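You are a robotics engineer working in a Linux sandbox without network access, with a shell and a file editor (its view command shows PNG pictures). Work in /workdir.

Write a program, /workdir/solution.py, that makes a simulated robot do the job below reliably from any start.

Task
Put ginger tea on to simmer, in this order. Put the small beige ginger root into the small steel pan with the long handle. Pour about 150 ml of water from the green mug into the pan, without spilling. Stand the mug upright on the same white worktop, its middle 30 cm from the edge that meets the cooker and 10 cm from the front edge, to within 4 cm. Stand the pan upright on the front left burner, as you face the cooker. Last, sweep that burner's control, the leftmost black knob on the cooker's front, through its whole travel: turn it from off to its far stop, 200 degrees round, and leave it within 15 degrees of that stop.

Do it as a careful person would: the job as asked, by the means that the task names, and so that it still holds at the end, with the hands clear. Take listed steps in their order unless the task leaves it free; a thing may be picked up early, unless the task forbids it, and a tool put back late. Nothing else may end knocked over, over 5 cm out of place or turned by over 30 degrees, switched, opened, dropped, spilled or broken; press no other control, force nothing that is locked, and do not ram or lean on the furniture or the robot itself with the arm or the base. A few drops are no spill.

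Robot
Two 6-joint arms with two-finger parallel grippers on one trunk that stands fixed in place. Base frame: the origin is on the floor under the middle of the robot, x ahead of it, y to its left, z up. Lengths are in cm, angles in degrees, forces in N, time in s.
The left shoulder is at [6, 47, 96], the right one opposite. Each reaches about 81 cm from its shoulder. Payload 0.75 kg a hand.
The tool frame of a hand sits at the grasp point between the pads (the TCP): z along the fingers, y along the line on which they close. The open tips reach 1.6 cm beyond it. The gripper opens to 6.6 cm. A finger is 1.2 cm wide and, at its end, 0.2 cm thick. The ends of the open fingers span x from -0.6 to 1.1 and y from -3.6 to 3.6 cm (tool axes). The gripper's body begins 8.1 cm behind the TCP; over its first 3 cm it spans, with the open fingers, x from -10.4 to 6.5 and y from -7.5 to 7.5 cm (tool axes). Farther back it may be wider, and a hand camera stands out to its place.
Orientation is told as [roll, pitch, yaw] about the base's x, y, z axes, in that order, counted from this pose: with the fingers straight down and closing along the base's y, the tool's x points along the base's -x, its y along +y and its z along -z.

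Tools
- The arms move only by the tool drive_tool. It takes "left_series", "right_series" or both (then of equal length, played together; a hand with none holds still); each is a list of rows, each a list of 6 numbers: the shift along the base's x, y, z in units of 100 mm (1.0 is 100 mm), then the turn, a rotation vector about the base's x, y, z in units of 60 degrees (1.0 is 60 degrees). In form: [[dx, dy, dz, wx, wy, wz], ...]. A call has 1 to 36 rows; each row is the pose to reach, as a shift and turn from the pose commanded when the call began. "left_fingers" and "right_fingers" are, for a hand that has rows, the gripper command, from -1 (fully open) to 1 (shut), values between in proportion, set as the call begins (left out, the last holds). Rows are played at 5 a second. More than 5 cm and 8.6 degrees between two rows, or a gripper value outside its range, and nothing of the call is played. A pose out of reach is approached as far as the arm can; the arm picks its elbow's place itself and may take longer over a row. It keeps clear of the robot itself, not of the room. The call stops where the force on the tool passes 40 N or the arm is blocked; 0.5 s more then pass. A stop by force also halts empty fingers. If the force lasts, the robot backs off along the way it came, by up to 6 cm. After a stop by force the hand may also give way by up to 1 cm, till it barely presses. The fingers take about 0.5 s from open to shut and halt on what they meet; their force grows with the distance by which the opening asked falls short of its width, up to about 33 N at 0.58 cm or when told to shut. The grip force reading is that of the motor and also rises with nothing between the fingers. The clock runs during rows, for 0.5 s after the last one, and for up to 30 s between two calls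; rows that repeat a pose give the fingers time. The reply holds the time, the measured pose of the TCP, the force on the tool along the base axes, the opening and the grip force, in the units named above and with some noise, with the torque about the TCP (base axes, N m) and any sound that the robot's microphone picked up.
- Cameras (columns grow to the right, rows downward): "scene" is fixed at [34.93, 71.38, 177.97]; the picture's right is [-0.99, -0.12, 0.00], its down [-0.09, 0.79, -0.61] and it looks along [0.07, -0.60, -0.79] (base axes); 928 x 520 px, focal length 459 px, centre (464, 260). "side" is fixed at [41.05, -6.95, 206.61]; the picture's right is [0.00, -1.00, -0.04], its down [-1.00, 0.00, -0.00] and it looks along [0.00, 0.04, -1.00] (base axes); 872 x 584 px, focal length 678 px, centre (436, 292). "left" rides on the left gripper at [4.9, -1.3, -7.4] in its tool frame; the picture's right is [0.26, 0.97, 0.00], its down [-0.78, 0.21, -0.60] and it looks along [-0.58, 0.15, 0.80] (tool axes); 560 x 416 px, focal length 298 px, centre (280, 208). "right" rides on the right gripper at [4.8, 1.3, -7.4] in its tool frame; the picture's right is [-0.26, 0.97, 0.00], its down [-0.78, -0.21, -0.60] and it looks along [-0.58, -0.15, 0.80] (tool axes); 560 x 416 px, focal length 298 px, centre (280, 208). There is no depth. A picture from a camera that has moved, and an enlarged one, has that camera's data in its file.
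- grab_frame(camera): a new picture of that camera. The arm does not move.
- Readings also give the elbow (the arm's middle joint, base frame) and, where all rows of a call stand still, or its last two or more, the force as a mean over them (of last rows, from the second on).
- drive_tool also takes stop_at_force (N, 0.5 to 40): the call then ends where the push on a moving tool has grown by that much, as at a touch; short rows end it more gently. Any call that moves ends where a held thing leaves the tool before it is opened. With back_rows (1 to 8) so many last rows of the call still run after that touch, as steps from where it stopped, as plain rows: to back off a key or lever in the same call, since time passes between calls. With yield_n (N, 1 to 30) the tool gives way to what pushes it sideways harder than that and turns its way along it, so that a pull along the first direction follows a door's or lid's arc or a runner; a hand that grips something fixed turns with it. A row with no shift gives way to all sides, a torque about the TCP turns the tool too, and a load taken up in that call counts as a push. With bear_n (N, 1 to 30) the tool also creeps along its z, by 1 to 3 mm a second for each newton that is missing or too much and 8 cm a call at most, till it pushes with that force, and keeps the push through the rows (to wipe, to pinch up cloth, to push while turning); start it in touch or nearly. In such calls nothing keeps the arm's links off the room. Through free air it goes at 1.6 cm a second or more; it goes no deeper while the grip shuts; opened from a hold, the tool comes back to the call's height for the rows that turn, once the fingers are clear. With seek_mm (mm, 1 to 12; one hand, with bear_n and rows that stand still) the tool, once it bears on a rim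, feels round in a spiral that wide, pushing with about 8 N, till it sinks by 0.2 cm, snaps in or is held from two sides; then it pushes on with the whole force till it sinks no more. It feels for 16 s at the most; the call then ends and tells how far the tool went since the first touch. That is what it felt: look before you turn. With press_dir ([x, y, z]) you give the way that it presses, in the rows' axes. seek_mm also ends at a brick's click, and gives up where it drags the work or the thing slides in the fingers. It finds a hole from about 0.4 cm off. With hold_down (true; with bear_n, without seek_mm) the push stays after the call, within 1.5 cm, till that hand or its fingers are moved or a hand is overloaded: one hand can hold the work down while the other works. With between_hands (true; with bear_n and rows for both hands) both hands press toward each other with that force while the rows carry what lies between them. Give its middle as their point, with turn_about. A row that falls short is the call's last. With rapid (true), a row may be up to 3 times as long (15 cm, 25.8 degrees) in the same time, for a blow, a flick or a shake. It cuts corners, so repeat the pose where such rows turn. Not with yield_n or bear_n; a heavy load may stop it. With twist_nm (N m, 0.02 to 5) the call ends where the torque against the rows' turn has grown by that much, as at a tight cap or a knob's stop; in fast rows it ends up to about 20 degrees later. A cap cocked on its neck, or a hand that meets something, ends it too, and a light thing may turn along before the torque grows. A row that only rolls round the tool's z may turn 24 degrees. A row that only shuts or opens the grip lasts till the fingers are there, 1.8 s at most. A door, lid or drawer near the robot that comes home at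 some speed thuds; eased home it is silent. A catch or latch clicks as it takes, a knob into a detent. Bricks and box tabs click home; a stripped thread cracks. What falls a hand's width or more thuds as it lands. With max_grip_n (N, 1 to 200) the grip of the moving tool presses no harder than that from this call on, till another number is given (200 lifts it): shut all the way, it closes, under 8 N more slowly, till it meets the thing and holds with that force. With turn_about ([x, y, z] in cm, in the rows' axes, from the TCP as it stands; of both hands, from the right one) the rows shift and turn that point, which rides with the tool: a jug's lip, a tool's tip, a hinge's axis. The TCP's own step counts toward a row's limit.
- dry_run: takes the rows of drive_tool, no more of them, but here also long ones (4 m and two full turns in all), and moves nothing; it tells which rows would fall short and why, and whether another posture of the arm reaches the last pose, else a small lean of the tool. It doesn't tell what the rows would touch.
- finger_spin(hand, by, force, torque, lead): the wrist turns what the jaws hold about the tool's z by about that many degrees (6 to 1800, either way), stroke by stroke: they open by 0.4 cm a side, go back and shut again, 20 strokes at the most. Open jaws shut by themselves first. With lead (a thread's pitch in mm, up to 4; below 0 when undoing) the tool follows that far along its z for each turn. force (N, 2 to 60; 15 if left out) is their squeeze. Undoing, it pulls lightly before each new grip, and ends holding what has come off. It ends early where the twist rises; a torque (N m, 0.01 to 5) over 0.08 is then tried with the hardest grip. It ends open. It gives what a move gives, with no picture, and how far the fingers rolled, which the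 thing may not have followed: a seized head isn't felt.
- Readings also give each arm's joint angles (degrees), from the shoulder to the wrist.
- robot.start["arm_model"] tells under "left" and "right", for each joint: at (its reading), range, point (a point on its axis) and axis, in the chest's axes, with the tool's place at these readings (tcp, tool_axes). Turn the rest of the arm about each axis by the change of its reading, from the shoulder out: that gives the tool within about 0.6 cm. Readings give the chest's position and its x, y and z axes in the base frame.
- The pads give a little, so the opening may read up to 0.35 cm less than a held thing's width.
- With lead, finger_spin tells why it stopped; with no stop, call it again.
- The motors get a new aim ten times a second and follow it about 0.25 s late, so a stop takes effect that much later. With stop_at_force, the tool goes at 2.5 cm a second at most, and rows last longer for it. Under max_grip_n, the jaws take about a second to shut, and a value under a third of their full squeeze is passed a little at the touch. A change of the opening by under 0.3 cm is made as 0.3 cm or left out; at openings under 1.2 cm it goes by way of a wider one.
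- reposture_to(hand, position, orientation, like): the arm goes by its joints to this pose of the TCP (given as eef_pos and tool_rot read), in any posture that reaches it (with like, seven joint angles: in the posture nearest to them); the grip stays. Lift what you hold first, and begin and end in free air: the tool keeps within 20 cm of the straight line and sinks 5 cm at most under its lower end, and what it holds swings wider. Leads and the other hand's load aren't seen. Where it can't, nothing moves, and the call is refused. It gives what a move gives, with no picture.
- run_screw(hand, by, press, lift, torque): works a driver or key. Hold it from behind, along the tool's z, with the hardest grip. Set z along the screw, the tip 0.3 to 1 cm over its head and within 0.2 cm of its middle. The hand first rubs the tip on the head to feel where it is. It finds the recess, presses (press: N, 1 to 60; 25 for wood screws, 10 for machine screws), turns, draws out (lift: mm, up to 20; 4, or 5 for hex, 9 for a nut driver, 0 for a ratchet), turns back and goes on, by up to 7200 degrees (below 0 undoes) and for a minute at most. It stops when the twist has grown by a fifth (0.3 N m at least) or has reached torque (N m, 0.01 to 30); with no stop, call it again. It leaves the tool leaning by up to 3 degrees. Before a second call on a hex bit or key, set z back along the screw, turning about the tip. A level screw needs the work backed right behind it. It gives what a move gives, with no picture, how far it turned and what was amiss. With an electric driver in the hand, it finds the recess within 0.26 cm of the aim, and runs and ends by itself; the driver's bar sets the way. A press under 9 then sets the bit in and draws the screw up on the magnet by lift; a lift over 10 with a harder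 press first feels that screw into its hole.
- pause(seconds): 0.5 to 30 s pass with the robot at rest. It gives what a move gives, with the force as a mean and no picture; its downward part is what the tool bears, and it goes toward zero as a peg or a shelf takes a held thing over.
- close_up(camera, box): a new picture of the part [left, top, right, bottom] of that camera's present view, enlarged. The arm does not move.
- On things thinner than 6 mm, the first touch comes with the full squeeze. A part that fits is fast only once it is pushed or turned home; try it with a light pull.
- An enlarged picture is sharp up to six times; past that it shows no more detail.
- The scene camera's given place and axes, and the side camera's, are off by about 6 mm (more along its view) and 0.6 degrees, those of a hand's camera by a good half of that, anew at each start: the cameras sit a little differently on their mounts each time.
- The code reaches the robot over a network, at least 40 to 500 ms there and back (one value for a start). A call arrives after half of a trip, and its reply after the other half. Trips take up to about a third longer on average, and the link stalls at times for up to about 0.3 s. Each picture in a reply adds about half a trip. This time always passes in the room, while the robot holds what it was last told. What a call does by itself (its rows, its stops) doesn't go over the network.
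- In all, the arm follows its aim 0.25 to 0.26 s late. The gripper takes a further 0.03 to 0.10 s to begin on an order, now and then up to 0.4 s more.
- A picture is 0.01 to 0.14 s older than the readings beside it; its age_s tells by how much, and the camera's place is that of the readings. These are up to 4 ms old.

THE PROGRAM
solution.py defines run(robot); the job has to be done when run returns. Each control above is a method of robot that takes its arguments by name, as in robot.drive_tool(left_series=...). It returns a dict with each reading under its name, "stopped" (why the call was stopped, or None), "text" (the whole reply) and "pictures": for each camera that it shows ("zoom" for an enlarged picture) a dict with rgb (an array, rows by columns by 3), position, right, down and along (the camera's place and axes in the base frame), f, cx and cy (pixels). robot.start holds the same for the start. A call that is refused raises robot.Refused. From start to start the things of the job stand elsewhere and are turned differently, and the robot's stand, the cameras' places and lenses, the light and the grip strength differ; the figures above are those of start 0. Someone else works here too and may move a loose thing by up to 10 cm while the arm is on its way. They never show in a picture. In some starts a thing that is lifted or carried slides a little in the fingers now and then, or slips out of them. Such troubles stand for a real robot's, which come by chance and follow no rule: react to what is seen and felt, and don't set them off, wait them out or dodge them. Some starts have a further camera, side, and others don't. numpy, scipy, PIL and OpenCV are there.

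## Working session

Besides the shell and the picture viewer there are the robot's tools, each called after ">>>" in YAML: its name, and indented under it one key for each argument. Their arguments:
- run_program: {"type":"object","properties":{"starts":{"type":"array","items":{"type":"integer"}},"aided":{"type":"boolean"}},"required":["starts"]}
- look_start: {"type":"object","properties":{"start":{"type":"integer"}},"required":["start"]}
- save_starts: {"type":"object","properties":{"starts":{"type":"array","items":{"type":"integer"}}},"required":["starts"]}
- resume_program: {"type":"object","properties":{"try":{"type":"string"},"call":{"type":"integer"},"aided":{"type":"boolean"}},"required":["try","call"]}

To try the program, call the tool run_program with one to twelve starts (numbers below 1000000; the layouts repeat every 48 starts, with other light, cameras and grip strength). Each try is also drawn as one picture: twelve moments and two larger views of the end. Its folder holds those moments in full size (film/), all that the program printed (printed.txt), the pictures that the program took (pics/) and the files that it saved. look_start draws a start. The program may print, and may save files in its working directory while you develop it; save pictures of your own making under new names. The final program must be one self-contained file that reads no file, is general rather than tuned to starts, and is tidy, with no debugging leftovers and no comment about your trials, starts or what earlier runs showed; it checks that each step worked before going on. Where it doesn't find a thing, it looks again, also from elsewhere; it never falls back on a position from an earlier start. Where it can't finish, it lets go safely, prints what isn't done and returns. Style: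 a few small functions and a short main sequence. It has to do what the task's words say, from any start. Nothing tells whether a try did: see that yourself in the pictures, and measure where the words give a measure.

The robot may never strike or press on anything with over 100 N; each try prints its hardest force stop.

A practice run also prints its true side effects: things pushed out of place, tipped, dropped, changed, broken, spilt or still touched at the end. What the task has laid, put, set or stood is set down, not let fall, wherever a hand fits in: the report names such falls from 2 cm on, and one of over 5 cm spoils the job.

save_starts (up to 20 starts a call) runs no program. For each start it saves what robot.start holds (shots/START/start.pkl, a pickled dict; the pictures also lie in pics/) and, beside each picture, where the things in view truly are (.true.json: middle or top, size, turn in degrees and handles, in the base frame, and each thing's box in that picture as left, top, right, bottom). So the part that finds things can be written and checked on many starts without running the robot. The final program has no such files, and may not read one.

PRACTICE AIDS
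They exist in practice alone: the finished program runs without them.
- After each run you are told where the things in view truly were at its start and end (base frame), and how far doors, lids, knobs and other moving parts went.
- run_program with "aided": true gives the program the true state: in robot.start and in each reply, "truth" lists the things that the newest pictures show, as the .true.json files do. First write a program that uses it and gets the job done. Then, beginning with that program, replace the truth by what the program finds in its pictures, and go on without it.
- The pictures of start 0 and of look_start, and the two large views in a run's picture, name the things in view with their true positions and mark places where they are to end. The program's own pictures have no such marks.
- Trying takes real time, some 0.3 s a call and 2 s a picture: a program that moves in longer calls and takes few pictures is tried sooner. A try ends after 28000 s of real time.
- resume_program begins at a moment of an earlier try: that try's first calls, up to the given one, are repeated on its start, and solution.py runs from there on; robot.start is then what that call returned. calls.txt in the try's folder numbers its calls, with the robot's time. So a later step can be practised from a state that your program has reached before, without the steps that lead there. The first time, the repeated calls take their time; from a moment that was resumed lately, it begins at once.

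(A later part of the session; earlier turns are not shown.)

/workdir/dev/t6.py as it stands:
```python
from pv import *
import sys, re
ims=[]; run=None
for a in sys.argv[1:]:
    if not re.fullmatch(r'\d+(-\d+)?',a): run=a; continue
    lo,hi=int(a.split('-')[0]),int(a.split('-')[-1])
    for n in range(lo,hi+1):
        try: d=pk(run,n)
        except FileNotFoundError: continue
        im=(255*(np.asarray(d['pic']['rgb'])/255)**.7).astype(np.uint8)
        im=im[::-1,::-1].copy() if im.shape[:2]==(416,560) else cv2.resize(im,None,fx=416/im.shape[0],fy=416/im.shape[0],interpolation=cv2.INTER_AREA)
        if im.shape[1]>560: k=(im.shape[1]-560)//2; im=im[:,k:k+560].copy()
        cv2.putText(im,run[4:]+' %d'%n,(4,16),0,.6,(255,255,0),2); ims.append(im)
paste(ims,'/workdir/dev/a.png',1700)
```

>>> run_program:
  starts: [73,78,84,79,85,86,68,93,59,60,87,92]

```text
start 73: the program ran to its end; ended at 346 s after 215 calls; force stops 0; side effects: none; picture: runs/049_start73/film.png
truly, at the start (base frame, cm): ginger root middle [43.6, 1.6, 92.4], turned -80.0 degrees; milk pan middle [61.9, 1.8, 96.3], turned -125.0 degrees; mug middle [48.5, 12.9, 96.1], turned 150.0 degrees; left worktop top [54.0, 23.0, 91.4], turned -90.0 degrees; front left ring top [56.5, -26.5, 94.6], turned -90.0 degrees; front left knob middle [36.8, -22.9, 85.3], turned to 0.0 degrees (shut 0.0, open 200.0); back left knob middle [36.8, -34.0, 85.3], turned to 0.0 degrees (shut 0.0, open 200.0); burner cap middle [56.5, -26.5, 92.7], turned -90.0 degrees
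truly, at the end (base frame, cm): ginger root middle [57.8, -28.2, 96.1], turned -17.0 degrees; milk pan middle [51.2, -32.6, 99.5], turned -128.0 degrees; mug middle [50.5, 21.2, 96.1], turned 162.0 degrees; left worktop top [54.0, 23.0, 91.4], turned -90.0 degrees; front left ring top [56.5, -26.5, 94.6], turned -90.0 degrees; front left knob middle [36.8, -22.9, 85.3], turned to 200.0 degrees (shut 0.0, open 200.0); back left knob middle [36.8, -34.0, 85.3], turned to 0.0 degrees (shut 0.0, open 200.0); back right knob middle [36.8, -60.0, 85.3], turned to 0.0 degrees (shut 0.0, open 200.0); front right knob middle [36.8, -71.1, 85.3], turned to 0.0 degrees (shut 0.0, open 200.0); burner cap middle [56.5, -26.5, 92.7], turned -90.0 degrees; burner cap middle [56.5, -67.5, 92.7], turned -90.0 degrees
truly, parts that move: front left knob turns from 0 (shut) to 200 (open) degrees: 0 at the start, 0 to 200 on the way, 200 at the end; back left knob turns from 0 (shut) to 200 (open) degrees: 0 at the start, 0 to 0 on the way, 0 at the end; back right knob turns from 0 (shut) to 200 (open) degrees: 0 at the start, 0 to 0 on the way, 0 at the end; front right knob turns from 0 (shut) to 200 (open) degrees: 0 at the start, 0 to 0 on the way, 0 at the end; utensil drawer slides from 0 (shut) to 400 (open) mm: 0 at the start, 0 to 0 on the way, 0 at the end; oven door turns from 0 (shut) to 88 (open) degrees: -0 at the start, -0 to -0 on the way, -0 at the end
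poured 145.27902527444314
STOP stopped in row 4 (right hand): the held thing left the tool; the commanded 
STOP stopped in row 3 (right hand): the held thing left the tool; the commanded 
Done.

start 78: the program ran to its end; ended at 322 s after 203 calls; force stops 1, the hardest at 40 N; side effects: ginger root was let fall 2 cm into its place; picture: runs/049_start78/film.png
truly, at the start (base frame, cm): ginger root middle [44.2, -2.8, 92.4], turned -79.0 degrees; milk pan middle [61.9, 1.9, 96.3], turned -125.0 degrees; mug middle [48.4, 12.9, 96.1], turned 150.0 degrees; left worktop top [54.0, 23.0, 91.4], turned -90.0 degrees; front left ring top [56.5, -26.5, 94.6], turned -90.0 degrees; front left knob middle [36.8, -22.9, 85.3], turned to 0.0 degrees (shut 0.0, open 200.0); back left knob middle [36.8, -34.0, 85.3], turned to 0.0 degrees (shut 0.0, open 200.0); back right knob middle [36.8, -60.0, 85.3], turned to 0.0 degrees (shut 0.0, open 200.0); front right knob middle [36.8, -71.1, 85.3], turned to 0.0 degrees (shut 0.0, open 200.0); burner cap middle [56.5, -26.5, 92.7], turned -90.0 degrees; burner cap middle [56.5, -67.5, 92.7], turned -90.0 degrees
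truly, at the end (base frame, cm): ginger root middle [57.4, -26.1, 96.2], turned -36.0 degrees; milk pan middle [51.7, -32.1, 99.5], turned -126.0 degrees; mug middle [50.8, 20.9, 96.1], turned 161.0 degrees; left worktop top [54.0, 23.0, 91.4], turned -90.0 degrees; front left ring top [56.5, -26.5, 94.6], turned -90.0 degrees; front left knob middle [36.8, -22.9, 85.3], turned to 200.0 degrees (shut 0.0, open 200.0); back left knob middle [36.8, -34.0, 85.3], turned to 0.0 degrees (shut 0.0, open 200.0); back right knob middle [36.8, -60.0, 85.3], turned to 0.0 degrees (shut 0.0, open 200.0); front right knob middle [36.8, -71.1, 85.3], turned to 0.0 degrees (shut 0.0, open 200.0); burner cap middle [56.5, -26.5, 92.7], turned -90.0 degrees; burner cap middle [56.5, -67.5, 92.7], turned -90.0 degrees
truly, parts that move: front left knob turns from 0 (shut) to 200 (open) degrees: 0 at the start, 0 to 200 on the way, 200 at the end; back left knob turns from 0 (shut) to 200 (open) degrees: 0 at the start, 0 to 0 on the way, 0 at the end; back right knob turns from 0 (shut) to 200 (open) degrees: 0 at the start, 0 to 0 on the way, 0 at the end; front right knob turns from 0 (shut) to 200 (open) degrees: 0 at the start, 0 to 0 on the way, 0 at the end; utensil drawer slides from 0 (shut) to 400 (open) mm: 0 at the start, 0 to 0 on the way, 0 at the end; oven door turns from 0 (shut) to 88 (open) degrees: -0 at the start, -0 to -0 on the way, -0 at the end
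poured 159.71071652687127
STOP stopped in row 2 (right hand): the force on the tool passed its limit at 40
STOP stopped in row 5 (right hand): the held thing left the tool; the commanded 
STOP stopped in row 7 (right hand): the held thing left the tool; the commanded 
Done.

start 84: the program ran to its end; ended at 356 s after 208 calls; force stops 0; side effects: ginger root was let fall 4 cm into its place; picture: runs/049_start84/film.png
truly, at the start (base frame, cm): ginger root middle [43.8, -1.8, 92.4], turned -97.0 degrees; milk pan middle [61.9, 1.9, 96.3], turned -125.0 degrees; mug middle [48.4, 12.9, 96.1], turned 150.0 degrees; left worktop top [54.0, 23.0, 91.4], turned -90.0 degrees; front left ring top [56.5, -26.5, 94.6], turned -90.0 degrees; front left knob middle [36.8, -22.9, 85.3], turned to 0.0 degrees (shut 0.0, open 200.0); back left knob middle [36.8, -34.0, 85.3], turned to 0.0 degrees (shut 0.0, open 200.0); back right knob middle [36.8, -60.0, 85.3], turned to 0.0 degrees (shut 0.0, open 200.0); front right knob middle [36.8, -71.1, 85.3], turned to 0.0 degrees (shut 0.0, open 200.0); burner cap middle [56.5, -26.5, 92.7], turned -90.0 degrees; burner cap middle [56.5, -67.5, 92.7], turned -90.0 degrees
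truly, at the end (base frame, cm): ginger root middle [56.7, -27.0, 96.1], turned -49.0 degrees; milk pan middle [51.1, -32.5, 99.5], turned -125.0 degrees; mug middle [50.7, 22.1, 96.1], turned 160.0 degrees; left worktop top [54.0, 23.0, 91.4], turned -90.0 degrees; front left ring top [56.5, -26.5, 94.6], turned -90.0 degrees; front left knob middle [36.8, -22.9, 85.3], turned to 198.0 degrees (shut 0.0, open 200.0); back left knob middle [36.8, -34.0, 85.3], turned to 0.0 degrees (shut 0.0, open 200.0); back right knob middle [36.8, -60.0, 85.3], turned to 0.0 degrees (shut 0.0, open 200.0); front right knob middle [36.8, -71.1, 85.3], turned to 0.0 degrees (shut 0.0, open 200.0); burner cap middle [56.5, -26.5, 92.7], turned -90.0 degrees; burner cap middle [56.5, -67.5, 92.7], turned -90.0 degrees
truly, parts that move: front left knob turns from 0 (shut) to 200 (open) degrees: 0 at the start, 0 to 198 on the way, 198 at the end; back left knob turns from 0 (shut) to 200 (open) degrees: 0 at the start, 0 to 0 on the way, 0 at the end; back right knob turns from 0 (shut) to 200 (open) degrees: 0 at the start, 0 to 0 on the way, 0 at the end; front right knob turns from 0 (shut) to 200 (open) degrees: 0 at the start, 0 to 0 on the way, 0 at the end; utensil drawer slides from 0 (shut) to 400 (open) mm: 0 at the start, 0 to 0 on the way, 0 at the end; oven door turns from 0 (shut) to 88 (open) degrees: -0 at the start, -0 to -0 on the way, -0 at the end
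poured 164.52128027768066
STOP stopped in row 12 (right hand): the held thing left the tool; the commanded
STOP stopped in row 7 (right hand): the held thing left the tool; the commanded 
Done.

start 79: the program ran to its end; ended at 409 s after 247 calls; force stops 0; side effects: none; picture: runs/049_start79/film.png
truly, at the start (base frame, cm): ginger root middle [38.6, 10.8, 92.4], turned 86.0 degrees; milk pan middle [56.9, 16.9, 96.3], turned -125.0 degrees; mug middle [43.4, 27.9, 96.1], turned 150.0 degrees; left worktop top [49.0, 38.0, 91.4], turned -90.0 degrees; front left ring top [51.5, -11.5, 94.6], turned -90.0 degrees; front left knob middle [31.8, -7.9, 85.3], turned to 0.0 degrees (shut 0.0, open 200.0); back right knob middle [31.8, -45.0, 85.3], turned to 0.0 degrees (shut 0.0, open 200.0); front right knob middle [31.8, -56.1, 85.3], turned to 0.0 degrees (shut 0.0, open 200.0); burner cap middle [51.5, -52.5, 92.7], turned -90.0 degrees; right hob grate middle [63.2, -49.6, 92.7], turned -90.0 degrees; back left knob middle [31.8, -19.0, 85.3], turned to 0.0 degrees (shut 0.0, open 200.0)
truly, at the end (base frame, cm): ginger root middle [51.8, -11.2, 96.1], turned 156.0 degrees; milk pan middle [46.8, -17.9, 99.5], turned -131.0 degrees; mug middle [46.7, 37.5, 96.1], turned 160.0 degrees; left worktop top [49.0, 38.0, 91.4], turned -90.0 degrees; front left ring top [51.5, -11.5, 94.6], turned -90.0 degrees; front left knob middle [31.8, -7.9, 85.3], turned to 200.0 degrees (shut 0.0, open 200.0); back right knob middle [31.8, -45.0, 85.3], turned to 0.0 degrees (shut 0.0, open 200.0); front right knob middle [31.8, -56.1, 85.3], turned to 0.0 degrees (shut 0.0, open 200.0); burner cap middle [51.5, -52.5, 92.7], turned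 -90.0 degrees; right hob grate middle [63.2, -49.6, 92.7], turned -90.0 degrees; back left knob middle [31.8, -19.0, 85.3], turned to 0.0 degrees (shut 0.0, open 200.0)
truly, parts that move: front left knob turns from 0 (shut) to 200 (open) degrees: 0 at the start, 0 to 200 on the way, 200 at the end; back right knob turns from 0 (shut) to 200 (open) degrees: 0 at the start, 0 to 0 on the way, 0 at the end; front right knob turns from 0 (shut) to 200 (open) degrees: 0 at the start, 0 to 0 on the way, 0 at the end; back left knob turns from 0 (shut) to 200 (open) degrees: 0 at the start, 0 to 0 on the way, 0 at the end; utensil drawer slides from 0 (shut) to 400 (open) mm: 0 at the start, 0 to 0 on the way, 0 at the end; oven door turns from 0 (shut) to 88 (open) degrees: -0 at the start, -0 to -0 on the way, -0 at the end
Setback: the pan doesn't show from near by
poured 147.20325077476684
Done.

start 85: the program ran to its end; ended at 390 s after 228 calls; force stops 0; side effects: none; picture: runs/049_start85/film.png
truly, at the start (base frame, cm): ginger root middle [38.2, 4.6, 92.4], turned -107.0 degrees; milk pan middle [56.9, 6.9, 96.3], turned -125.0 degrees; mug middle [43.4, 17.9, 96.1], turned 150.0 degrees; left worktop top [49.0, 28.0, 91.4], turned -90.0 degrees; front left ring top [51.5, -21.5, 94.6], turned -90.0 degrees; front left knob middle [31.8, -17.9, 85.3], turned to 0.0 degrees (shut 0.0, open 200.0); back right knob middle [31.8, -55.0, 85.3], turned to 0.0 degrees (shut 0.0, open 200.0); burner cap middle [51.5, -62.5, 92.7], turned -90.0 degrees; back left knob middle [31.8, -29.0, 85.3], turned to 0.0 degrees (shut 0.0, open 200.0); front right knob middle [31.8, -66.1, 85.3], turned to 0.0 degrees (shut 0.0, open 200.0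); burner cap middle [51.5, -21.5, 92.7], turned -90.0 degrees; right hob grate middle [63.2, -59.6, 92.7], turned -90.0 degrees; left hob grate middle [63.2, -24.4, 92.7], turned -90.0 degrees
truly, at the end (base frame, cm): ginger root middle [51.0, -21.5, 96.1], turned -37.0 degrees; milk pan middle [46.4, -27.3, 99.5], turned -128.0 degrees; mug middle [44.8, 27.0, 96.1], turned 160.0 degrees; left worktop top [49.0, 28.0, 91.4], turned -90.0 degrees; front left ring top [51.5, -21.5, 94.6], turned -90.0 degrees; front left knob middle [31.8, -17.9, 85.3], turned to 200.0 degrees (shut 0.0, open 200.0); back right knob middle [31.8, -55.0, 85.3], turned to 0.0 degrees (shut 0.0, open 200.0); back left knob middle [31.8, -29.0, 85.3], turned to 0.0 degrees (shut 0.0, open 200.0); front right knob middle [31.8, -66.1, 85.3], turned to 0.0 degrees (shut 0.0, open 200.0); burner cap middle [51.5, -62.5, 92.7], turned -90.0 degrees; burner cap middle [51.5, -21.5, 92.7], turned -90.0 degrees; right hob grate middle [63.2, -59.6, 92.7], turned -90.0 degrees
truly, parts that move: front left knob turns from 0 (shut) to 200 (open) degrees: 0 at the start, 0 to 200 on the way, 200 at the end; back right knob turns from 0 (shut) to 200 (open) degrees: 0 at the start, 0 to 0 on the way, 0 at the end; back left knob turns from 0 (shut) to 200 (open) degrees: 0 at the start, 0 to 0 on the way, 0 at the end; front right knob turns from 0 (shut) to 200 (open) degrees: 0 at the start, 0 to 0 on the way, 0 at the end; utensil drawer slides from 0 (shut) to 400 (open) mm: 0 at the start, 0 to 0 on the way, 0 at the end; oven door turns from 0 (shut) to 88 (open) degrees: -0 at the start, -0 to -0 on the way, -0 at the end
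poured 160.67282927703312
STOP stopped in row 5 (right hand): the held thing left the tool; the commanded 
STOP stopped in row 3 (right hand): the held thing left the tool; the commanded 
STOP stopped in row 3 (right hand): the held thing left the tool; the commanded 
Done.

start 86: the program ran to its end; ended at 412 s after 234 calls; force stops 0; side effects: none; picture: runs/049_start86/film.png
truly, at the start (base frame, cm): ginger root middle [38.5, 11.1, 92.4], turned 111.0 degrees; milk pan middle [56.9, 16.9, 96.3], turned -125.0 degrees; mug middle [43.4, 27.9, 96.1], turned 150.0 degrees; left worktop top [49.0, 38.0, 91.4], turned -90.0 degrees; front left ring top [51.5, -11.5, 94.6], turned -90.0 degrees; front left knob middle [31.8, -7.9, 85.3], turned to 0.0 degrees (shut 0.0, open 200.0); back right knob middle [31.8, -45.0, 85.3], turned to 0.0 degrees (shut 0.0, open 200.0); front right knob middle [31.8, -56.1, 85.3], turned to 0.0 degrees (shut 0.0, open 200.0); burner cap middle [51.5, -52.5, 92.7], turned -90.0 degrees; right hob grate middle [63.2, -49.6, 92.7], turned -90.0 degrees; back left knob middle [31.8, -19.0, 85.3], turned to 0.0 degrees (shut 0.0, open 200.0)
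truly, at the end (base frame, cm): ginger root middle [60.8, 23.2, 92.9], turned 159.0 degrees; milk pan middle [56.9, 16.9, 96.3], turned -125.0 degrees; mug middle [36.3, 31.9, 96.1], turned -164.0 degrees; left worktop top [49.0, 38.0, 91.4], turned -90.0 degrees; front left ring top [51.5, -11.5, 94.6], turned -90.0 degrees; front left knob middle [31.8, -7.9, 85.3], turned to 0.0 degrees (shut 0.0, open 200.0); back right knob middle [31.8, -45.0, 85.3], turned to 0.0 degrees (shut 0.0, open 200.0); front right knob middle [31.8, -56.1, 85.3], turned to 0.0 degrees (shut 0.0, open 200.0); burner cap middle [51.5, -52.5, 92.7], turned -90.0 degrees; back left knob middle [31.8, -19.0, 85.3], turned to 0.0 degrees (shut 0.0, open 200.0); right hob grate middle [63.2, -49.6, 92.7], turned -90.0 degrees
truly, parts that move: front left knob turns from 0 (shut) to 200 (open) degrees: 0 at the start, 0 to 0 on the way, 0 at the end; back right knob turns from 0 (shut) to 200 (open) degrees: 0 at the start, 0 to 0 on the way, 0 at the end; front right knob turns from 0 (shut) to 200 (open) degrees: 0 at the start, 0 to 0 on the way, 0 at the end; back left knob turns from 0 (shut) to 200 (open) degrees: 0 at the start, 0 to 0 on the way, 0 at the end; utensil drawer slides from 0 (shut) to 400 (open) mm: 0 at the start, 0 to 0 on the way, 0 at the end
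Setback: the ginger wasn't found
Setback: the ginger wasn't found
Setback: the mug isn't before the fingers
Setback: the mug isn't between the fingers
Setback: the mug isn't before the fingers
Setback: the mug isn't before the fingers
Not done: the water into the pan and the mug to its place; the pan onto the burner; the knob to its far stop

start 68: the program ran to its end; ended at 370 s after 223 calls; force stops 0; side effects: none; picture: runs/049_start68/film.png
truly, at the start (base frame, cm): ginger root middle [39.5, 11.9, 92.4], turned -85.0 degrees; milk pan middle [56.9, 11.9, 96.3], turned -125.0 degrees; mug middle [43.4, 22.9, 96.1], turned 150.0 degrees; left worktop top [49.0, 33.0, 91.4], turned -90.0 degrees; front left ring top [51.5, -16.5, 94.6], turned -90.0 degrees; front left knob middle [31.8, -12.9, 85.3], turned to 0.0 degrees (shut 0.0, open 200.0); back right knob middle [31.8, -50.0, 85.3], turned to 0.0 degrees (shut 0.0, open 200.0); burner cap middle [51.5, -57.5, 92.7], turned -90.0 degrees; front right knob middle [31.8, -61.1, 85.3], turned to 0.0 degrees (shut 0.0, open 200.0); back left knob middle [31.8, -24.0, 85.3], turned to 0.0 degrees (shut 0.0, open 200.0); right hob grate middle [63.2, -54.6, 92.7], turned -90.0 degrees; burner cap middle [51.5, -16.5, 92.7], turned -90.0 degrees
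truly, at the end (base frame, cm): ginger root middle [51.6, -18.2, 96.1], turned -40.0 degrees; milk pan middle [47.2, -23.7, 99.5], turned -132.0 degrees; mug middle [46.8, 31.8, 96.1], turned 168.0 degrees; left worktop top [49.0, 33.0, 91.4], turned -90.0 degrees; front left ring top [51.5, -16.5, 94.6], turned -90.0 degrees; front left knob middle [31.8, -12.9, 85.3], turned to 200.0 degrees (shut 0.0, open 200.0); back right knob middle [31.8, -50.0, 85.3], turned to 0.0 degrees (shut 0.0, open 200.0); front right knob middle [31.8, -61.1, 85.3], turned to 0.0 degrees (shut 0.0, open 200.0); burner cap middle [51.5, -57.5, 92.7], turned -90.0 degrees; back left knob middle [31.8, -24.0, 85.3], turned to 0.0 degrees (shut 0.0, open 200.0); right hob grate middle [63.2, -54.6, 92.7], turned -90.0 degrees
truly, parts that move: front left knob turns from 0 (shut) to 200 (open) degrees: 0 at the start, 0 to 200 on the way, 200 at the end; back right knob turns from 0 (shut) to 200 (open) degrees: 0 at the start, 0 to 0 on the way, 0 at the end; front right knob turns from 0 (shut) to 200 (open) degrees: 0 at the start, 0 to 0 on the way, 0 at the end; back left knob turns from 0 (shut) to 200 (open) degrees: 0 at the start, 0 to 0 on the way, 0 at the end; utensil drawer slides from 0 (shut) to 400 (open) mm: 0 at the start, 0 to 0 on the way, 0 at the end; oven door turns from 0 (shut) to 88 (open) degrees: -0 at the start, -0 to -0 on the way, -0 at the end
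STOP stopped in row 6 (left hand): the held thing left the tool; the commanded p
Setback: the ginger isn't between the fingers
poured 140.46846152363375
Done.

start 93: the program ran to its end; ended at 346 s after 215 calls; force stops 0; side effects: none; picture: runs/049_start93/film.png
truly, at the start (base frame, cm): ginger root middle [34.6, -0.6, 92.4], turned 88.0 degrees; milk pan middle [51.9, 1.9, 96.3], turned -125.0 degrees; mug middle [38.4, 12.9, 96.1], turned 150.0 degrees; left worktop top [44.0, 23.0, 91.4], turned -90.0 degrees; front left ring top [46.5, -26.5, 94.6], turned -90.0 degrees; front left knob middle [26.8, -22.9, 85.3], turned to 0.0 degrees (shut 0.0, open 200.0); back left knob middle [26.8, -34.0, 85.3], turned to 0.0 degrees (shut 0.0, open 200.0); back right knob middle [26.8, -60.0, 85.3], turned to 0.0 degrees (shut 0.0, open 200.0); burner cap middle [46.5, -26.5, 92.7], turned -90.0 degrees; burner cap middle [46.5, -67.5, 92.7], turned -90.0 degrees; left hob grate middle [58.2, -29.4, 92.7], turned -90.0 degrees; right hob grate middle [58.2, -64.6, 92.7], turned -90.0 degrees; front right knob middle [26.8, -71.1, 85.3], turned to 0.0 degrees (shut 0.0, open 200.0); orange middle [64.9, 29.8, 98.0], turned -54.0 degrees; orange middle [70.2, 35.9, 99.2], turned -110.0 degrees
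truly, at the end (base frame, cm): ginger root middle [49.9, -23.8, 96.1], turned 129.0 degrees; milk pan middle [42.5, -33.1, 99.5], turned -118.0 degrees; mug middle [40.0, 22.3, 96.1], turned 150.0 degrees; left worktop top [44.0, 23.0, 91.4], turned -90.0 degrees; front left ring top [46.5, -26.5, 94.6], turned -90.0 degrees; front left knob middle [26.8, -22.9, 85.3], turned to 200.0 degrees (shut 0.0, open 200.0); back left knob middle [26.8, -34.0, 85.3], turned to 0.0 degrees (shut 0.0, open 200.0); back right knob middle [26.8, -60.0, 85.3], turned to 0.0 degrees (shut 0.0, open 200.0); burner cap middle [46.5, -26.5, 92.7], turned -90.0 degrees; burner cap middle [46.5, -67.5, 92.7], turned -90.0 degrees; front right knob middle [26.8, -71.1, 85.3], turned to 0.0 degrees (shut 0.0, open 200.0); left hob grate middle [58.2, -29.3, 92.7], turned -90.0 degrees; right hob grate middle [58.2, -64.6, 92.7], turned -90.0 degrees
truly, parts that move: front left knob turns from 0 (shut) to 200 (open) degrees: 0 at the start, 0 to 200 on the way, 200 at the end; back left knob turns from 0 (shut) to 200 (open) degrees: 0 at the start, 0 to 0 on the way, 0 at the end; back right knob turns from 0 (shut) to 200 (open) degrees: 0 at the start, 0 to 0 on the way, 0 at the end; front right knob turns from 0 (shut) to 200 (open) degrees: 0 at the start, 0 to 0 on the way, 0 at the end; utensil drawer slides from 0 (shut) to 400 (open) mm: 0 at the start, 0 to 0 on the way, 0 at the end; oven door turns from 0 (shut) to 88 (open) degrees: -0 at the start, -0 to -0 on the way, -0 at the end
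poured 170.29395677865188
Done.

start 59: the program ran to its end; ended at 392 s after 216 calls; force stops 0; side effects: none; picture: runs/049_start59/film.png
truly, at the start (base frame, cm): ginger root middle [34.2, 7.7, 92.4], turned -93.0 degrees; milk pan middle [51.9, 11.9, 96.3], turned -125.0 degrees; mug middle [38.4, 22.9, 96.1], turned 150.0 degrees; left worktop top [44.0, 33.0, 91.4], turned -90.0 degrees; front left ring top [46.5, -16.5, 94.6], turned -90.0 degrees; front left knob middle [26.8, -12.9, 85.3], turned to 0.0 degrees (shut 0.0, open 200.0); burner cap middle [46.5, -57.5, 92.7], turned -90.0 degrees; back right knob middle [26.8, -50.0, 85.3], turned to 0.0 degrees (shut 0.0, open 200.0); front right knob middle [26.8, -61.1, 85.3], turned to 0.0 degrees (shut 0.0, open 200.0); right hob grate middle [58.2, -54.6, 92.7], turned -90.0 degrees; back left knob middle [26.8, -24.0, 85.3], turned to 0.0 degrees (shut 0.0, open 200.0); burner cap middle [46.5, -16.5, 92.7], turned -90.0 degrees; pink gerbera middle [71.2, 8.6, 115.6], turned -90.0 degrees; left hob grate middle [58.2, -19.4, 92.7], turned -90.0 degrees; apple middle [65.5, 25.2, 97.5], turned -104.0 degrees; pink gerbera middle [71.4, 13.8, 115.3], turned -90.0 degrees
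truly, at the end (base frame, cm): ginger root middle [45.3, -15.7, 96.1], turned -32.0 degrees; milk pan middle [41.3, -22.1, 99.5], turned -125.0 degrees; mug middle [40.1, 31.3, 96.1], turned 168.0 degrees; left worktop top [44.0, 33.0, 91.4], turned -90.0 degrees; front left ring top [46.5, -16.5, 94.6], turned -90.0 degrees; front left knob middle [26.8, -12.9, 85.3], turned to 197.4 degrees (shut 0.0, open 200.0); back right knob middle [26.8, -50.0, 85.3], turned to 0.0 degrees (shut 0.0, open 200.0); burner cap middle [46.5, -57.5, 92.7], turned -90.0 degrees; front right knob middle [26.8, -61.1, 85.3], turned to 0.0 degrees (shut 0.0, open 200.0); right hob grate middle [58.2, -54.6, 92.7], turned -90.0 degrees; back left knob middle [26.8, -24.0, 85.3], turned to 0.0 degrees (shut 0.0, open 200.0); orange middle [64.9, 39.8, 98.0], turned -54.0 degrees; burner cap middle [46.5, -16.5, 92.7], turned -90.0 degrees
truly, parts that move: front left knob turns from 0 (shut) to 200 (open) degrees: 0 at the start, 0 to 200 on the way, 197.4 at the end; back right knob turns from 0 (shut) to 200 (open) degrees: 0 at the start, 0 to 0 on the way, 0 at the end; front right knob turns from 0 (shut) to 200 (open) degrees: 0 at the start, 0 to 0 on the way, 0 at the end; back left knob turns from 0 (shut) to 200 (open) degrees: 0 at the start, 0 to 0 on the way, 0 at the end; utensil drawer slides from 0 (shut) to 400 (open) mm: 0 at the start, 0 to 0 on the way, 0 at the end; oven door turns from 0 (shut) to 88 (open) degrees: -0 at the start, -0 to -0 on the way, -0 at the end
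STOP stopped in row 6 (left hand): the held thing left the tool; the commanded p
Setback: the ginger isn't between the fingers
poured 194.34677553269876
Done.

start 60: the program ran to its end; ended at 521 s after 308 calls; force stops 0; side effects: none; picture: runs/049_start60/film.png
truly, at the start (base frame, cm): ginger root middle [33.8, 6.8, 92.4], turned 82.0 degrees; milk pan middle [51.9, 11.9, 96.3], turned -125.0 degrees; mug middle [38.4, 22.9, 96.1], turned 150.0 degrees; left worktop top [44.0, 33.0, 91.4], turned -90.0 degrees; front left ring top [46.5, -16.5, 94.6], turned -90.0 degrees; front left knob middle [26.8, -12.9, 85.3], turned to 0.0 degrees (shut 0.0, open 200.0); burner cap middle [46.5, -57.5, 92.7], turned -90.0 degrees; back right knob middle [26.8, -50.0, 85.3], turned to 0.0 degrees (shut 0.0, open 200.0); front right knob middle [26.8, -61.1, 85.3], turned to 0.0 degrees (shut 0.0, open 200.0); right hob grate middle [58.2, -54.6, 92.7], turned -90.0 degrees; back left knob middle [26.8, -24.0, 85.3], turned to 0.0 degrees (shut 0.0, open 200.0); burner cap middle [46.5, -16.5, 92.7], turned -90.0 degrees; left hob grate middle [58.2, -19.4, 92.7], turned -90.0 degrees; pink gerbera middle [71.2, 8.6, 115.6], turned -90.0 degrees; apple middle [65.5, 25.2, 97.5], turned -104.0 degrees
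truly, at the end (base frame, cm): ginger root middle [53.6, -23.7, 96.1], turned 79.0 degrees; milk pan middle [41.5, -23.6, 99.5], turned -172.0 degrees; mug middle [41.2, 31.6, 96.1], turned 165.0 degrees; left worktop top [44.0, 33.0, 91.4], turned -90.0 degrees; front left ring top [46.6, -16.5, 94.6], turned -90.0 degrees; front left knob middle [26.8, -12.9, 85.3], turned to 0.0 degrees (shut 0.0, open 200.0); back right knob middle [26.8, -50.0, 85.3], turned to 0.0 degrees (shut 0.0, open 200.0); burner cap middle [46.5, -57.5, 92.7], turned -90.0 degrees; front right knob middle [26.8, -61.1, 85.3], turned to 0.0 degrees (shut 0.0, open 200.0); right hob grate middle [58.2, -54.6, 92.7], turned -90.0 degrees; back left knob middle [26.8, -24.0, 85.3], turned to 0.0 degrees (shut 0.0, open 200.0); orange middle [64.9, 39.8, 98.0], turned -54.0 degrees; burner cap middle [46.5, -16.5, 92.7], turned -90.0 degrees
truly, parts that move: front left knob turns from 0 (shut) to 200 (open) degrees: 0 at the start, 0 to 0 on the way, 0 at the end; back right knob turns from 0 (shut) to 200 (open) degrees: 0 at the start, 0 to 0 on the way, 0 at the end; front right knob turns from 0 (shut) to 200 (open) degrees: 0 at the start, 0 to 0 on the way, 0 at the end; back left knob turns from 0 (shut) to 200 (open) degrees: 0 at the start, 0 to 0 on the way, 0 at the end; utensil drawer slides from 0 (shut) to 400 (open) mm: 0 at the start, 0 to 0 on the way, 0 at the end
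poured 148.16536352492872
Setback: the pan wasn't found
Setback: the pan wasn't found
Setback: the pan wasn't found
Setback: the pan wasn't found
Not done: the pan onto the burner; the knob to its far stop

start 87: the program ran to its end; ended at 313 s after 200 calls; force stops 0; side effects: none; picture: runs/049_start87/film.png
truly, at the start (base frame, cm): ginger root middle [39.1, 12.6, 92.4], turned 74.0 degrees; milk pan middle [56.9, 16.9, 96.3], turned -125.0 degrees; mug middle [43.4, 27.9, 96.1], turned 150.0 degrees; left worktop top [49.0, 38.0, 91.4], turned -90.0 degrees; front left ring top [51.5, -11.5, 94.6], turned -90.0 degrees; front left knob middle [31.8, -7.9, 85.3], turned to 0.0 degrees (shut 0.0, open 200.0); back right knob middle [31.8, -45.0, 85.3], turned to 0.0 degrees (shut 0.0, open 200.0); front right knob middle [31.8, -56.1, 85.3], turned to 0.0 degrees (shut 0.0, open 200.0); burner cap middle [51.5, -52.5, 92.7], turned -90.0 degrees; right hob grate middle [63.2, -49.6, 92.7], turned -90.0 degrees; back left knob middle [31.8, -19.0, 85.3], turned to 0.0 degrees (shut 0.0, open 200.0)
truly, at the end (base frame, cm): ginger root middle [50.3, -9.8, 96.1], turned 154.0 degrees; milk pan middle [46.3, -16.5, 99.5], turned -124.0 degrees; mug middle [45.9, 36.9, 96.1], turned 159.0 degrees; left worktop top [49.0, 38.0, 91.4], turned -90.0 degrees; front left ring top [51.5, -11.5, 94.6], turned -90.0 degrees; front left knob middle [31.8, -7.9, 85.3], turned to 200.0 degrees (shut 0.0, open 200.0); back right knob middle [31.8, -45.0, 85.3], turned to 0.0 degrees (shut 0.0, open 200.0); front right knob middle [31.8, -56.1, 85.3], turned to 0.0 degrees (shut 0.0, open 200.0); burner cap middle [51.5, -52.5, 92.7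], turned -90.0 degrees; right hob grate middle [63.2, -49.6, 92.7], turned -90.0 degrees; back left knob middle [31.8, -19.0, 85.3], turned to 0.0 degrees (shut 0.0, open 200.0)
truly, parts that move: front left knob turns from 0 (shut) to 200 (open) degrees: 0 at the start, 0 to 200 on the way, 200 at the end; back right knob turns from 0 (shut) to 200 (open) degrees: 0 at the start, 0 to 0 on the way, 0 at the end; front right knob turns from 0 (shut) to 200 (open) degrees: 0 at the start, 0 to 0 on the way, 0 at the end; back left knob turns from 0 (shut) to 200 (open) degrees: 0 at the start, 0 to 0 on the way, 0 at the end; utensil drawer slides from 0 (shut) to 400 (open) mm: 0 at the start, 0 to 0 on the way, 0 at the end; oven door turns from 0 (shut) to 88 (open) degrees: -0 at the start, -0 to -0 on the way, -0 at the end
poured 145.27902527444314
Done.

start 92: the program ran to its end; ended at 393 s after 200 calls; force stops 0; side effects: none; picture: runs/049_start92/film.png
truly, at the start (base frame, cm): ginger root middle [39.4, 4.0, 92.4], turned 102.0 degrees; milk pan middle [56.9, 11.9, 96.3], turned -125.0 degrees; mug middle [43.4, 22.9, 96.1], turned 150.0 degrees; left worktop top [49.0, 33.0, 91.4], turned -90.0 degrees; front left ring top [51.5, -16.5, 94.6], turned -90.0 degrees; front left knob middle [31.8, -12.9, 85.3], turned to 0.0 degrees (shut 0.0, open 200.0); back right knob middle [31.8, -50.0, 85.3], turned to 0.0 degrees (shut 0.0, open 200.0); burner cap middle [51.5, -57.5, 92.7], turned -90.0 degrees; front right knob middle [31.8, -61.1, 85.3], turned to 0.0 degrees (shut 0.0, open 200.0); back left knob middle [31.8, -24.0, 85.3], turned to 0.0 degrees (shut 0.0, open 200.0); right hob grate middle [63.2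, -54.6, 92.7], turned -90.0 degrees; burner cap middle [51.5, -16.5, 92.7], turned -90.0 degrees; pink gerbera middle [76.2, 8.6, 115.6], turned -90.0 degrees
truly, at the end (base frame, cm): ginger root middle [50.7, -15.7, 96.1], turned 150.0 degrees; milk pan middle [46.7, -22.3, 99.5], turned -126.0 degrees; mug middle [44.8, 31.6, 96.1], turned 167.0 degrees; left worktop top [49.0, 33.0, 91.4], turned -90.0 degrees; front left ring top [51.5, -16.5, 94.6], turned -90.0 degrees; front left knob middle [31.8, -12.9, 85.3], turned to 200.0 degrees (shut 0.0, open 200.0); back right knob middle [31.8, -50.0, 85.3], turned to 0.0 degrees (shut 0.0, open 200.0); front right knob middle [31.8, -61.1, 85.3], turned to 0.0 degrees (shut 0.0, open 200.0); burner cap middle [51.5, -57.5, 92.7], turned -90.0 degrees; back left knob middle [31.8, -24.0, 85.3], turned to 0.0 degrees (shut 0.0, open 200.0); right hob grate middle [63.2, -54.6, 92.7], turned -90.0 degrees
truly, parts that move: front left knob turns from 0 (shut) to 200 (open) degrees: 0 at the start, 0 to 200 on the way, 200 at the end; back right knob turns from 0 (shut) to 200 (open) degrees: 0 at the start, 0 to 0 on the way, 0 at the end; front right knob turns from 0 (shut) to 200 (open) degrees: 0 at the start, 0 to 0 on the way, 0 at the end; back left knob turns from 0 (shut) to 200 (open) degrees: 0 at the start, 0 to 0 on the way, 0 at the end; utensil drawer slides from 0 (shut) to 400 (open) mm: 0 at the start, 0 to 0 on the way, 0 at the end; oven door turns from 0 (shut) to 88 (open) degrees: -0 at the start, -0 to -0 on the way, -0 at the end
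poured 144.3169125242813
Done.
```

```bash
cd /workdir; cut -c1-190 runs/049_start86/log.txt; ls runs/049_start86/*.pkl | xargs -n1 basename | tr '\n' ' '
```

```text
locate [('ginger', array([ 36.68,  35.59,  91.4 , 141.35]), 0.19), ('mug', array([ 45.98,  29.04,  91.4 , 170.67]), 0.15), ('pan', array([68.5 , 43.11, 91.4 , 16.54]), 0.13)]
locate [('ginger', array([37.9 , 38.02, 91.4 , 90.27]), 0.15), ('mug', array([  39.46,   31.59,   91.4 , -115.24]), 0.19), ('pan', array([ 72.88,  46.12,  91.4 , -62.41]), 0.13)]
locate [('ginger', array([ 36.55,  53.46,  91.4 , 105.54]), 0.2), ('mug', array([61.01, 42.5 , 91.4 , 70.31]), 0.07), ('pan', array([67.37, 42.54, 91.4 ,  1.27]), 0.24)]
locate [('ginger', array([ 51.55,  30.31,  91.4 , 120.  ]), 0.0), ('mug', array([63.08, 38.66, 91.4 , 87.74]), 0.04), ('pan', array([  72.21,   46.04,   91.4 , -110.55]), 0.16)]
locate [('ginger', array([35.12, 66.98, 91.4 , 95.84]), 0.19), ('mug', array([ 61.81,  44.53,  91.4 , -20.  ]), 0.06), ('pan', array([62.82, 38.06, 91.4 , 74.19]), 0.07)]
Setback: the ginger wasn't found
locate [('ginger', array([ 36.7 ,  34.67,  91.4 , 141.95]), 0.21), ('mug', array([ 36.6 ,  37.78,  91.4 , -73.95]), 0.14), ('pan', array([  68.8 ,   42.91,   91.4 , -144.74]), 0.17)]
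locate [('ginger', array([37.91, 37.9 , 91.4 , 88.74]), 0.16), ('mug', array([ 37.03,  38.24,  91.4 , -95.06]), 0.13), ('pan', array([72.27, 45.68, 91.4 , -2.28]), 0.12)]
locate [('ginger', array([36.71, 67.73, 91.4 , 75.36]), 0.18), ('mug', array([ 40.64,  36.79,  91.4 , -45.9 ]), 0.11), ('pan', array([71.6 , 42.94, 91.4 ,  1.14]), 0.21)]
locate [('ginger', array([ 50.97,  30.72,  91.4 , 105.  ]), 0.0), ('mug', array([62.58, 37.92, 91.4 , 88.05]), 0.03), ('pan', array([72.14, 41.4 , 91.4 ,  3.4 ]), 0.16)]
locate [('ginger', array([35.97, 73.06, 91.4 , 88.2 ]), 0.09), ('mug', array([61.87, 45.11, 91.4 , 57.67]), 0.06), ('pan', array([ 67.52,  42.89,  91.4 , 140.28]), 0.08)]
Setback: the ginger wasn't found
locate [('ginger', array([ 29.76,  39.11,  91.4 , 107.61]), 0.42), ('mug', array([ 45.09,  26.94,  91.4 , 149.82]), 0.52), ('pan', array([  61.87,   22.45,   91.4 , -125.29]), 0.55)]
locate [('ginger', array([ 38.7 ,  10.7 ,  91.4 , 110.58]), 0.61)]
inspect ginger [ 39.62  10.21  90.92 110.36] 0.68 [ 5.93  0.18 -8.76]
near [ 39.1    9.99  90.86 111.05] 0.61 [ 5.37 -3.4  -9.8 ]
at ginger [ 0.08 -0.08  0.04] [-0.5  2.1  3.1]
gripped [-0.03 -0.02 -0.09] 2.38
inspect pan [  62.07   22.1    92.04 -125.29] 0.48 [ 5.43  1.58 -6.76]
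release [0.   0.   2.98] [-0.04 -0.11  0.04] dip 68
inspect pan [  62.22   22.71   92.15 -125.29] 0.59 [ 4.91 -0.13 -7.72]
ginger area 11.028820870415839
inspect mug [ 45.93  26.91  91.04 149.56] 0.43 [ 6.12  0.48 -6.16]
water [ 45.88  26.92  91.18 149.46] 0.37 depth 3.6 0.44 ml 204
inspect pan [  61.85   22.23   92.41 -125.17] 0.65 [-0.04 -0.86  2.86]
near [ 43.24  25.35  90.19 149.55  -0.     0.01] 0.62 [-7.39 -2.54 -4.99]
near [ 43.08  25.73  90.13 149.56  -0.01  -0.03] 0.45 [-6.12 -3.43 -5.28]
 t 155.1 l [ 53.37  14.21 113.69] [  46.8  -78.1 -107.3] F [-18.  10.  -6.] w 0.68 29.2 q [  23.   11.    0.   94.   96.   37. -113.] 
handle 0.2 0.66 watch 0.6 tilt 23.1 slid [ 1. -1. -7.] pan [-1.  -2.8 -2.9] 
handle 0.2 0.66 watch 0.63 tilt 37.2 slid [ 1. -2. -6.] pan [-0.5 -1.   0.4] 
handle 0.2 0.64 watch 0.68 tilt 37.1 slid [ 1. -3. -7.] pan [-0.2  0.1 -0.2] 
handle 0.2 0.67 watch 0.67 tilt 50.7 slid [-0. -3. -3.] pan [-0.4 -0.6  0.8] 
handle 0.2 0.68 watch 0.43 tilt 66.3 slid [-0. -4. -5.] pan [-0.2 -0.3  0.1] 
 t 183.5 l [ 55.45  16.07 109.48] [-125.   -54.7   57.4] F [-4. -0.  2.] w 0.68 29.2 q [  19.   26.    0.   99.  136.   68. -113.] 
handle 0.2 0.67 watch 0.49 tilt 70.7 slid [-0. -4. -5.] pan [-0.   0.1 -0.1] 
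aimed 69.9
handle 0.1 0.62 watch 0.6 tilt 23.2 slid [ 1. -2. -8.] pan [ 0.8  1.8 -1.3] 
over [ 0.15 -0.04  1.87] [3.3 0.8 3.5]
further [-0.02 -0.   -0.17] [3.  0.9 2.6]
 t 206.1 l [30.52 36.93 96.37] [  39.3  -56.5 -162.1] F [3. 1. 3.] w 0.68 28.8 q [ -10.    9.    0.  122.   46.   98. -166.] 
[ 0.51 -0.96  2.1 ] 
rolled [ 0.14 -0.19  0.17] 
inspect mug [ 39.75  36.56  89.85 167.03] 0.42 [ 6.55 -0.21 -6.28]
inspect mug [ 39.64  36.71  90.97 163.24] 0.33 [ 6.09  1.07 -6.65]
water [ 39.57  36.7   91.38 162.89] 0.3 depth 7.55 0.15 ml 52
near [ 36.95  35.01  90.36 163.24  -0.01   0.05] 0.53 [-7.78 -1.46 -4.87]
near [ 36.66  35.1   90.33 163.27  -0.01  -0.03] 0.43 [-6.95 -2.25 -5.75]
over [0.24 0.07 1.64] [1.9 1.3 2.9]
further [-0.04 -0.13 -0.32] [3.7 0.2 3.5]
 t 260.6 l [29.71 37.11 95.28] [  40.1  -57.6 -163.9] F [4. 0. 4.] w 0.78 29.2 q [ -10.   11.    0.  123.   45.   98. -168.] 
[-0.28 -0.66  1.01] 
rolled [-0.29 -0.24  0.04] 
inspect mug [  38.98   35.21   89.83 -169.39] 0.36 [ 6.57 -0.31 -6.38]
water [  38.89   35.24   89.95 -169.14] 0.31 depth 7.23 0.16 ml 64
near [  36.64   32.22   90.71 -169.39    0.02   -0.03] 0.41 [-7.75 -1.58 -7.27]
near [  35.96   32.79   90.38 -169.41   -0.01   -0.01] 0.24 [-6.89 -2.76 -8.45]
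Setback: the mug isn't before the fingers
locate [('mug', array([ 34.3 ,  42.06,  91.4 , 102.12]), 0.22), ('pan', array([  61.79,   22.43,   91.4 , -125.26]), 0.53)]
locate [('mug', array([  37.76,   34.35,   91.4 , -179.22]), 0.44)]
inspect mug [ 38.46  34.8   90.52 146.62] 0.34 [ 6.42 -0.59 -6.02]
water [ 38.44  34.81  90.68 146.43] 0.31 depth 7.48 0.21 ml 55
near [ 35.78  33.12  90.54 146.6   -0.02   0.01] 0.45 [-7.53 -1.58 -4.31]
near [ 35.51  32.14  90.19 146.61  -0.01  -0.03] 0.39 [-7.6  -2.15 -4.9 ]
Setback: the mug isn't between the fingers
locate [('mug', array([ 37.96,  32.54,  91.4 , 150.47]), 0.26), ('pan', array([  61.77,   22.44,   91.4 , -125.3 ]), 0.54)]
locate [('mug', array([  38.21,   32.18,   91.4 , -168.5 ]), 0.46)]
inspect mug [  38.97   32.6    90.54 -155.17] 0.32 [ 6.41 -0.22 -6.13]
water [  38.89   32.6    90.66 -155.33] 0.28 depth 7.4 0.24 ml 58
near [  37.32   30.17   90.7  -155.19   -0.05    0.01] 0.46 [-5.95 -2.35 -9.96]
near [  38.13   29.5    90.24 -155.23   -0.09    0.07] 0.23 [ -5.18  -2.03 -11.22]
Setback: the mug isn't before the fingers
locate [('mug', array([  38.03,   32.45,   91.4 , -167.01]), 0.25), ('pan', array([  61.86,   22.42,   91.4 , -125.27]), 0.53)]
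locate [('mug', array([  38.21,   32.06,   91.4 , -166.4 ]), 0.42)]
inspect mug [  38.98   32.5    90.69 -152.69] 0.36 [ 6.25 -0.63 -6.14]
water [  38.94   32.5    90.82 -152.84] 0.29 depth 7.5 0.24 ml 54
near [  37.67   30.13   90.93 -152.73   -0.06    0.02] 0.47 [ -5.16  -2.04 -10.79]
near [  37.37   30.32   90.98 -152.75   -0.09    0.04] 0.19 [ -4.91  -1.54 -11.57]
Setback: the mug isn't before the fingers
Not done: the water into the pan and the mug to its place; the pan onto the burner; the knob to its far stop
p003.pkl p004.pkl p005.pkl p006.pkl p007.pkl p008.pkl p011.pkl p014.pkl p017.pkl p020.pkl p021.pkl p022.pkl p023.pkl p024.pkl p025.pkl p028.pkl p031.pkl p034.pkl p037.pkl p038.pkl p039.pkl p040.pkl p041.pkl p042.pkl p045.pkl p048.pkl p057.pkl p070.pkl p073.pkl p074.pkl p079.pkl p082.pkl p086.pkl p093.pkl p094.pkl p096.pkl p097.pkl p100.pkl p101.pkl p103.pkl p104.pkl p106.pkl p107.pkl p110.pkl p111.pkl p113.pkl p114.pkl p128.pkl p131.pkl p132.pkl p135.pkl p139.pkl p156.pkl p157.pkl p160.pkl p163.pkl p172.pkl p173.pkl p174.pkl p175.pkl p178.pkl p179.pkl p182.pkl p185.pkl p195.pkl p196.pkl p197.pkl p198.pkl p201.pkl p202.pkl p205.pkl p208.pkl p215.pkl p216.pkl p217.pkl p218.pkl p221.pkl p222.pkl p225.pkl p228.pkl 
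```

```bash
cd /workdir; sed -n '/^burner/,$p' runs/049_start60/log.txt | cut -c1-170 | head -30; ls runs/049_start60/*.pkl | xargs -n1 basename | tr '\n' ' '; echo; sed -n '/^ginger area [1-9]/,/^poured/p' runs/049_start59/log.txt | cut -c1-170; ls runs/049_start59/*.pkl | xargs -n1 basename | tr '\n' ' '
```

```text
burner [ 14.   -17.25   0.2 ] [0.79] [-1.65  1.06  3.47]
inspect pan [  55.94   17.55   91.85 -125.09] 0.55 [-1.    0.83  4.85]
near t 265.4 r [ 41.94  -2.54 101.36] [ 62.   -4.7 -34. ] F [ 1. -1.  3.] w 6.61 0.0 q [ 50.  13.   0. 103.  60.   4.  23.] 
handle [-1.17 -0.17  0.32] 0.51 [0.01 0.72 5.42]
at handle [0.   0.07 0.13] [-14.  -11.4   2.5]
grip t 276.2 r [45.88  4.92 99.92] [ 63.9  -5.1 -33.5] F [-7. -8.  2.] w 2.38 19.4 q [52. 28.  0. 83. 22.  5. 61.] 

lifted t 283.4 r [ 42.09  -0.31 113.17] [ 71.5  -4.5 -33.7] F [ 9. 12. -8.] w 2.21 19.8 q [51.  9.  0. 91. 22.  9. 62.] 

over [ 0.15 -0.02  1.76] [-0.5  1.5  6.5]
further [ 0.03 -0.07 -0.17] [0.6 0.2 6.8]
down 
inspect pan [  48.87  -18.25   95.35 -125.  ] 0.59 [-1.68  0.91  3.27]
inspect pan [  48.87  -18.27   95.28 -125.  ] 0.65 [-1.76  1.23  3.44]
off burner [ 3.03 -1.81  0.68]
retaken t 329.6 r [ 35.85 -29.39 102.34] [ 73.2  -4.  -35.6] F [-10.  -2.  -1.] w 1.71 19.9 q [  7. -22.   0. 148. 104.  45. -40.] 
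over [-0.19  0.01  1.24] [-9.6  0.2 -0.6]
further [0.22 0.   0.3 ] [-0.7  1.7  8. ]
down 
inspect pan [  49.86  -21.56   95.57 -125.  ] 0.57 [-1.45  0.99  3.34]
inspect pan [  50.04  -21.74   95.33 -125.  ] 0.63 [-1.5   1.11  3.49]
off burner [ 4.2  -5.28  0.73]
retaken t 372.4 r [ 32.71 -27.56 102.54] [ 73.9  -4.  -35. ] F [-6. -2. -0.] w 1.37 20.5 q [ 14. -28.   0. 153. 108.  40. -40.] 
over [-0.06  0.02  1.67] [ 0.2 -1.8  5. ]
further [-0.09  0.14 -0.34] [-5.2  1.  10.4]
down 
inspect pan [  40.51  -12.33   94.46 -125.  ] 0.28 [-1.29  0.98  3.28]
locate [('pan', array([ 68.19,  20.45,  91.4 , -25.72]), 0.17)]
locate [('pan', array([36.91, 38.47, 91.4 , 80.15]), 0.18)]
locate [('pan', array([66.17, 11.91, 91.4 ,  9.72]), 0.25)]
p003.pkl p004.pkl p005.pkl p006.pkl p009.pkl p013.pkl p022.pkl p035.pkl p038.pkl p039.pkl p042.pkl p045.pkl p048.pkl p058.pkl p059.pkl p061.pkl p062.pkl p064.pkl p065.pkl p067.pkl p068.pkl p070.pkl p071.pkl p074.pkl p075.pkl p077.pkl p078.pkl p092.pkl p093.pkl p096.pkl p099.pkl p101.pkl p110.pkl p111.pkl p113.pkl p114.pkl p116.pkl p117.pkl p119.pkl p120.pkl p122.pkl p123.pkl p126.pkl p127.pkl p129.pkl p130.pkl p144.pkl p145.pkl p152.pkl p155.pkl p159.pkl p179.pkl p184.pkl p204.pkl p207.pkl p231.pkl p234.pkl p235.pkl p236.pkl p237.pkl p240.pkl p243.pkl p246.pkl p251.pkl p254.pkl p255.pkl p256.pkl p257.pkl p260.pkl p263.pkl p266.pkl p271.pkl p274.pkl p275.pkl p276.pkl p277.pkl p280.pkl p283.pkl p286.pkl p291.pkl p294.pkl p295.pkl p296.pkl p297.pkl p300.pkl p303.pkl p306.pkl 
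ginger area 13.060444395750814
inspect mug [ 40.36  22.08  91.04 149.82] 0.44 [-2.24 -0.64  0.72]
water [ 40.33  22.09  91.12 149.71] 0.38 depth 3.5 0.46 ml 208
inspect pan [  57.71   17.31   91.71 -125.99] 0.53 [-1.38 -1.25 -5.16]
near [ 40.69  21.52  92.63 149.84  -0.05  -0.04] 0.62 [2.55 2.26 0.64]
near [ 40.89  21.72  92.61 149.84  -0.05  -0.09] 0.47 [2.27 2.12 0.98]
 t 138.6 l [ 48.36  10.17 112.7 ] [  63.9  -86.8 -121.9] F [-12.  10.  -6.] w 0.67 28.0 q [  32.    8.    0.  105.  127.   33. -136.] 
handle 0.1 0.61 watch 0.52 tilt 21.1 slid [-1. -3. -3.] pan [ 0.5  0.3 -0.2] 
handle 0.1 0.62 watch 0.67 tilt 36.1 slid [-0. -3. -4.] pan [-0.1 -0.1  0.2] 
handle 0.2 0.65 watch 0.67 tilt 37.3 slid [-0. -3. -5.] pan [-0.1 -0.1 -0. ] 
handle 0.2 0.63 watch 0.69 tilt 49.7 slid [ 0. -2. -3.] pan [0.1 0.1 0.4] 
handle 0.1 0.65 watch 0.51 tilt 61.0 slid [-0. -1.  0.] pan [-0.1 -0.   0.7] 
 t 165.8 l [ 53.68  15.83 111.74] [-118.8  -41.4   60.4] F [ 0. -1.  3.] w 0.65 28.6 q [  26.   19.    0.  108.  154.   62. -113.] 
handle 0.1 0.63 watch 0.48 tilt 70.0 slid [-0. -1. -1.] pan [-0.1 -0.2  0.2] 
aimed 69.2
handle 0.1 0.62 watch 0.53 tilt 23.0 slid [-0. -3. -2.] pan [ 0.2  0.  -1.3] 
over [ 0.11 -0.05  1.69] [2.3 1.5 2. ]
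further [-0.03 -0.09 -0.2 ] [ 2.1 -0.6  2.3]
 t 187.3 l [35.88 32.54 97.85] [  46.6  -65.2 -160.7] F [ 2. -1.  2.] w 0.65 28.4 q [  -5.   16.    0.  114.   60.   98. -155.] 
[ 0.02 -0.51  1.43] 
rolled [ 0.05 -0.12  0.25] 
inspect mug [ 43.14  30.58  91.92 164.94] 0.3 [-2.49 -3.86  3.16]
water [ 43.17  30.58  91.75 165.04] 0.24 depth 8.55 0.25 ml 13
poured 194.34677553269876
p003.pkl p004.pkl p005.pkl p006.pkl p009.pkl p013.pkl p024.pkl p025.pkl p028.pkl p031.pkl p032.pkl p035.pkl p039.pkl p047.pkl p058.pkl p061.pkl p062.pkl p065.pkl p068.pkl p072.pkl p082.pkl p083.pkl p085.pkl p086.pkl p088.pkl p089.pkl p091.pkl p092.pkl p094.pkl p095.pkl p098.pkl p099.pkl p101.pkl p102.pkl p116.pkl p117.pkl p124.pkl p127.pkl p131.pkl p152.pkl p157.pkl p160.pkl p170.pkl p179.pkl p189.pkl p198.pkl p209.pkl 
```

```bash
cd /workdir/dev; python3 t6.py 049_start86 3 4 37 38 79 82 86 131 135 156 157 160
```

```text
(no output)
```

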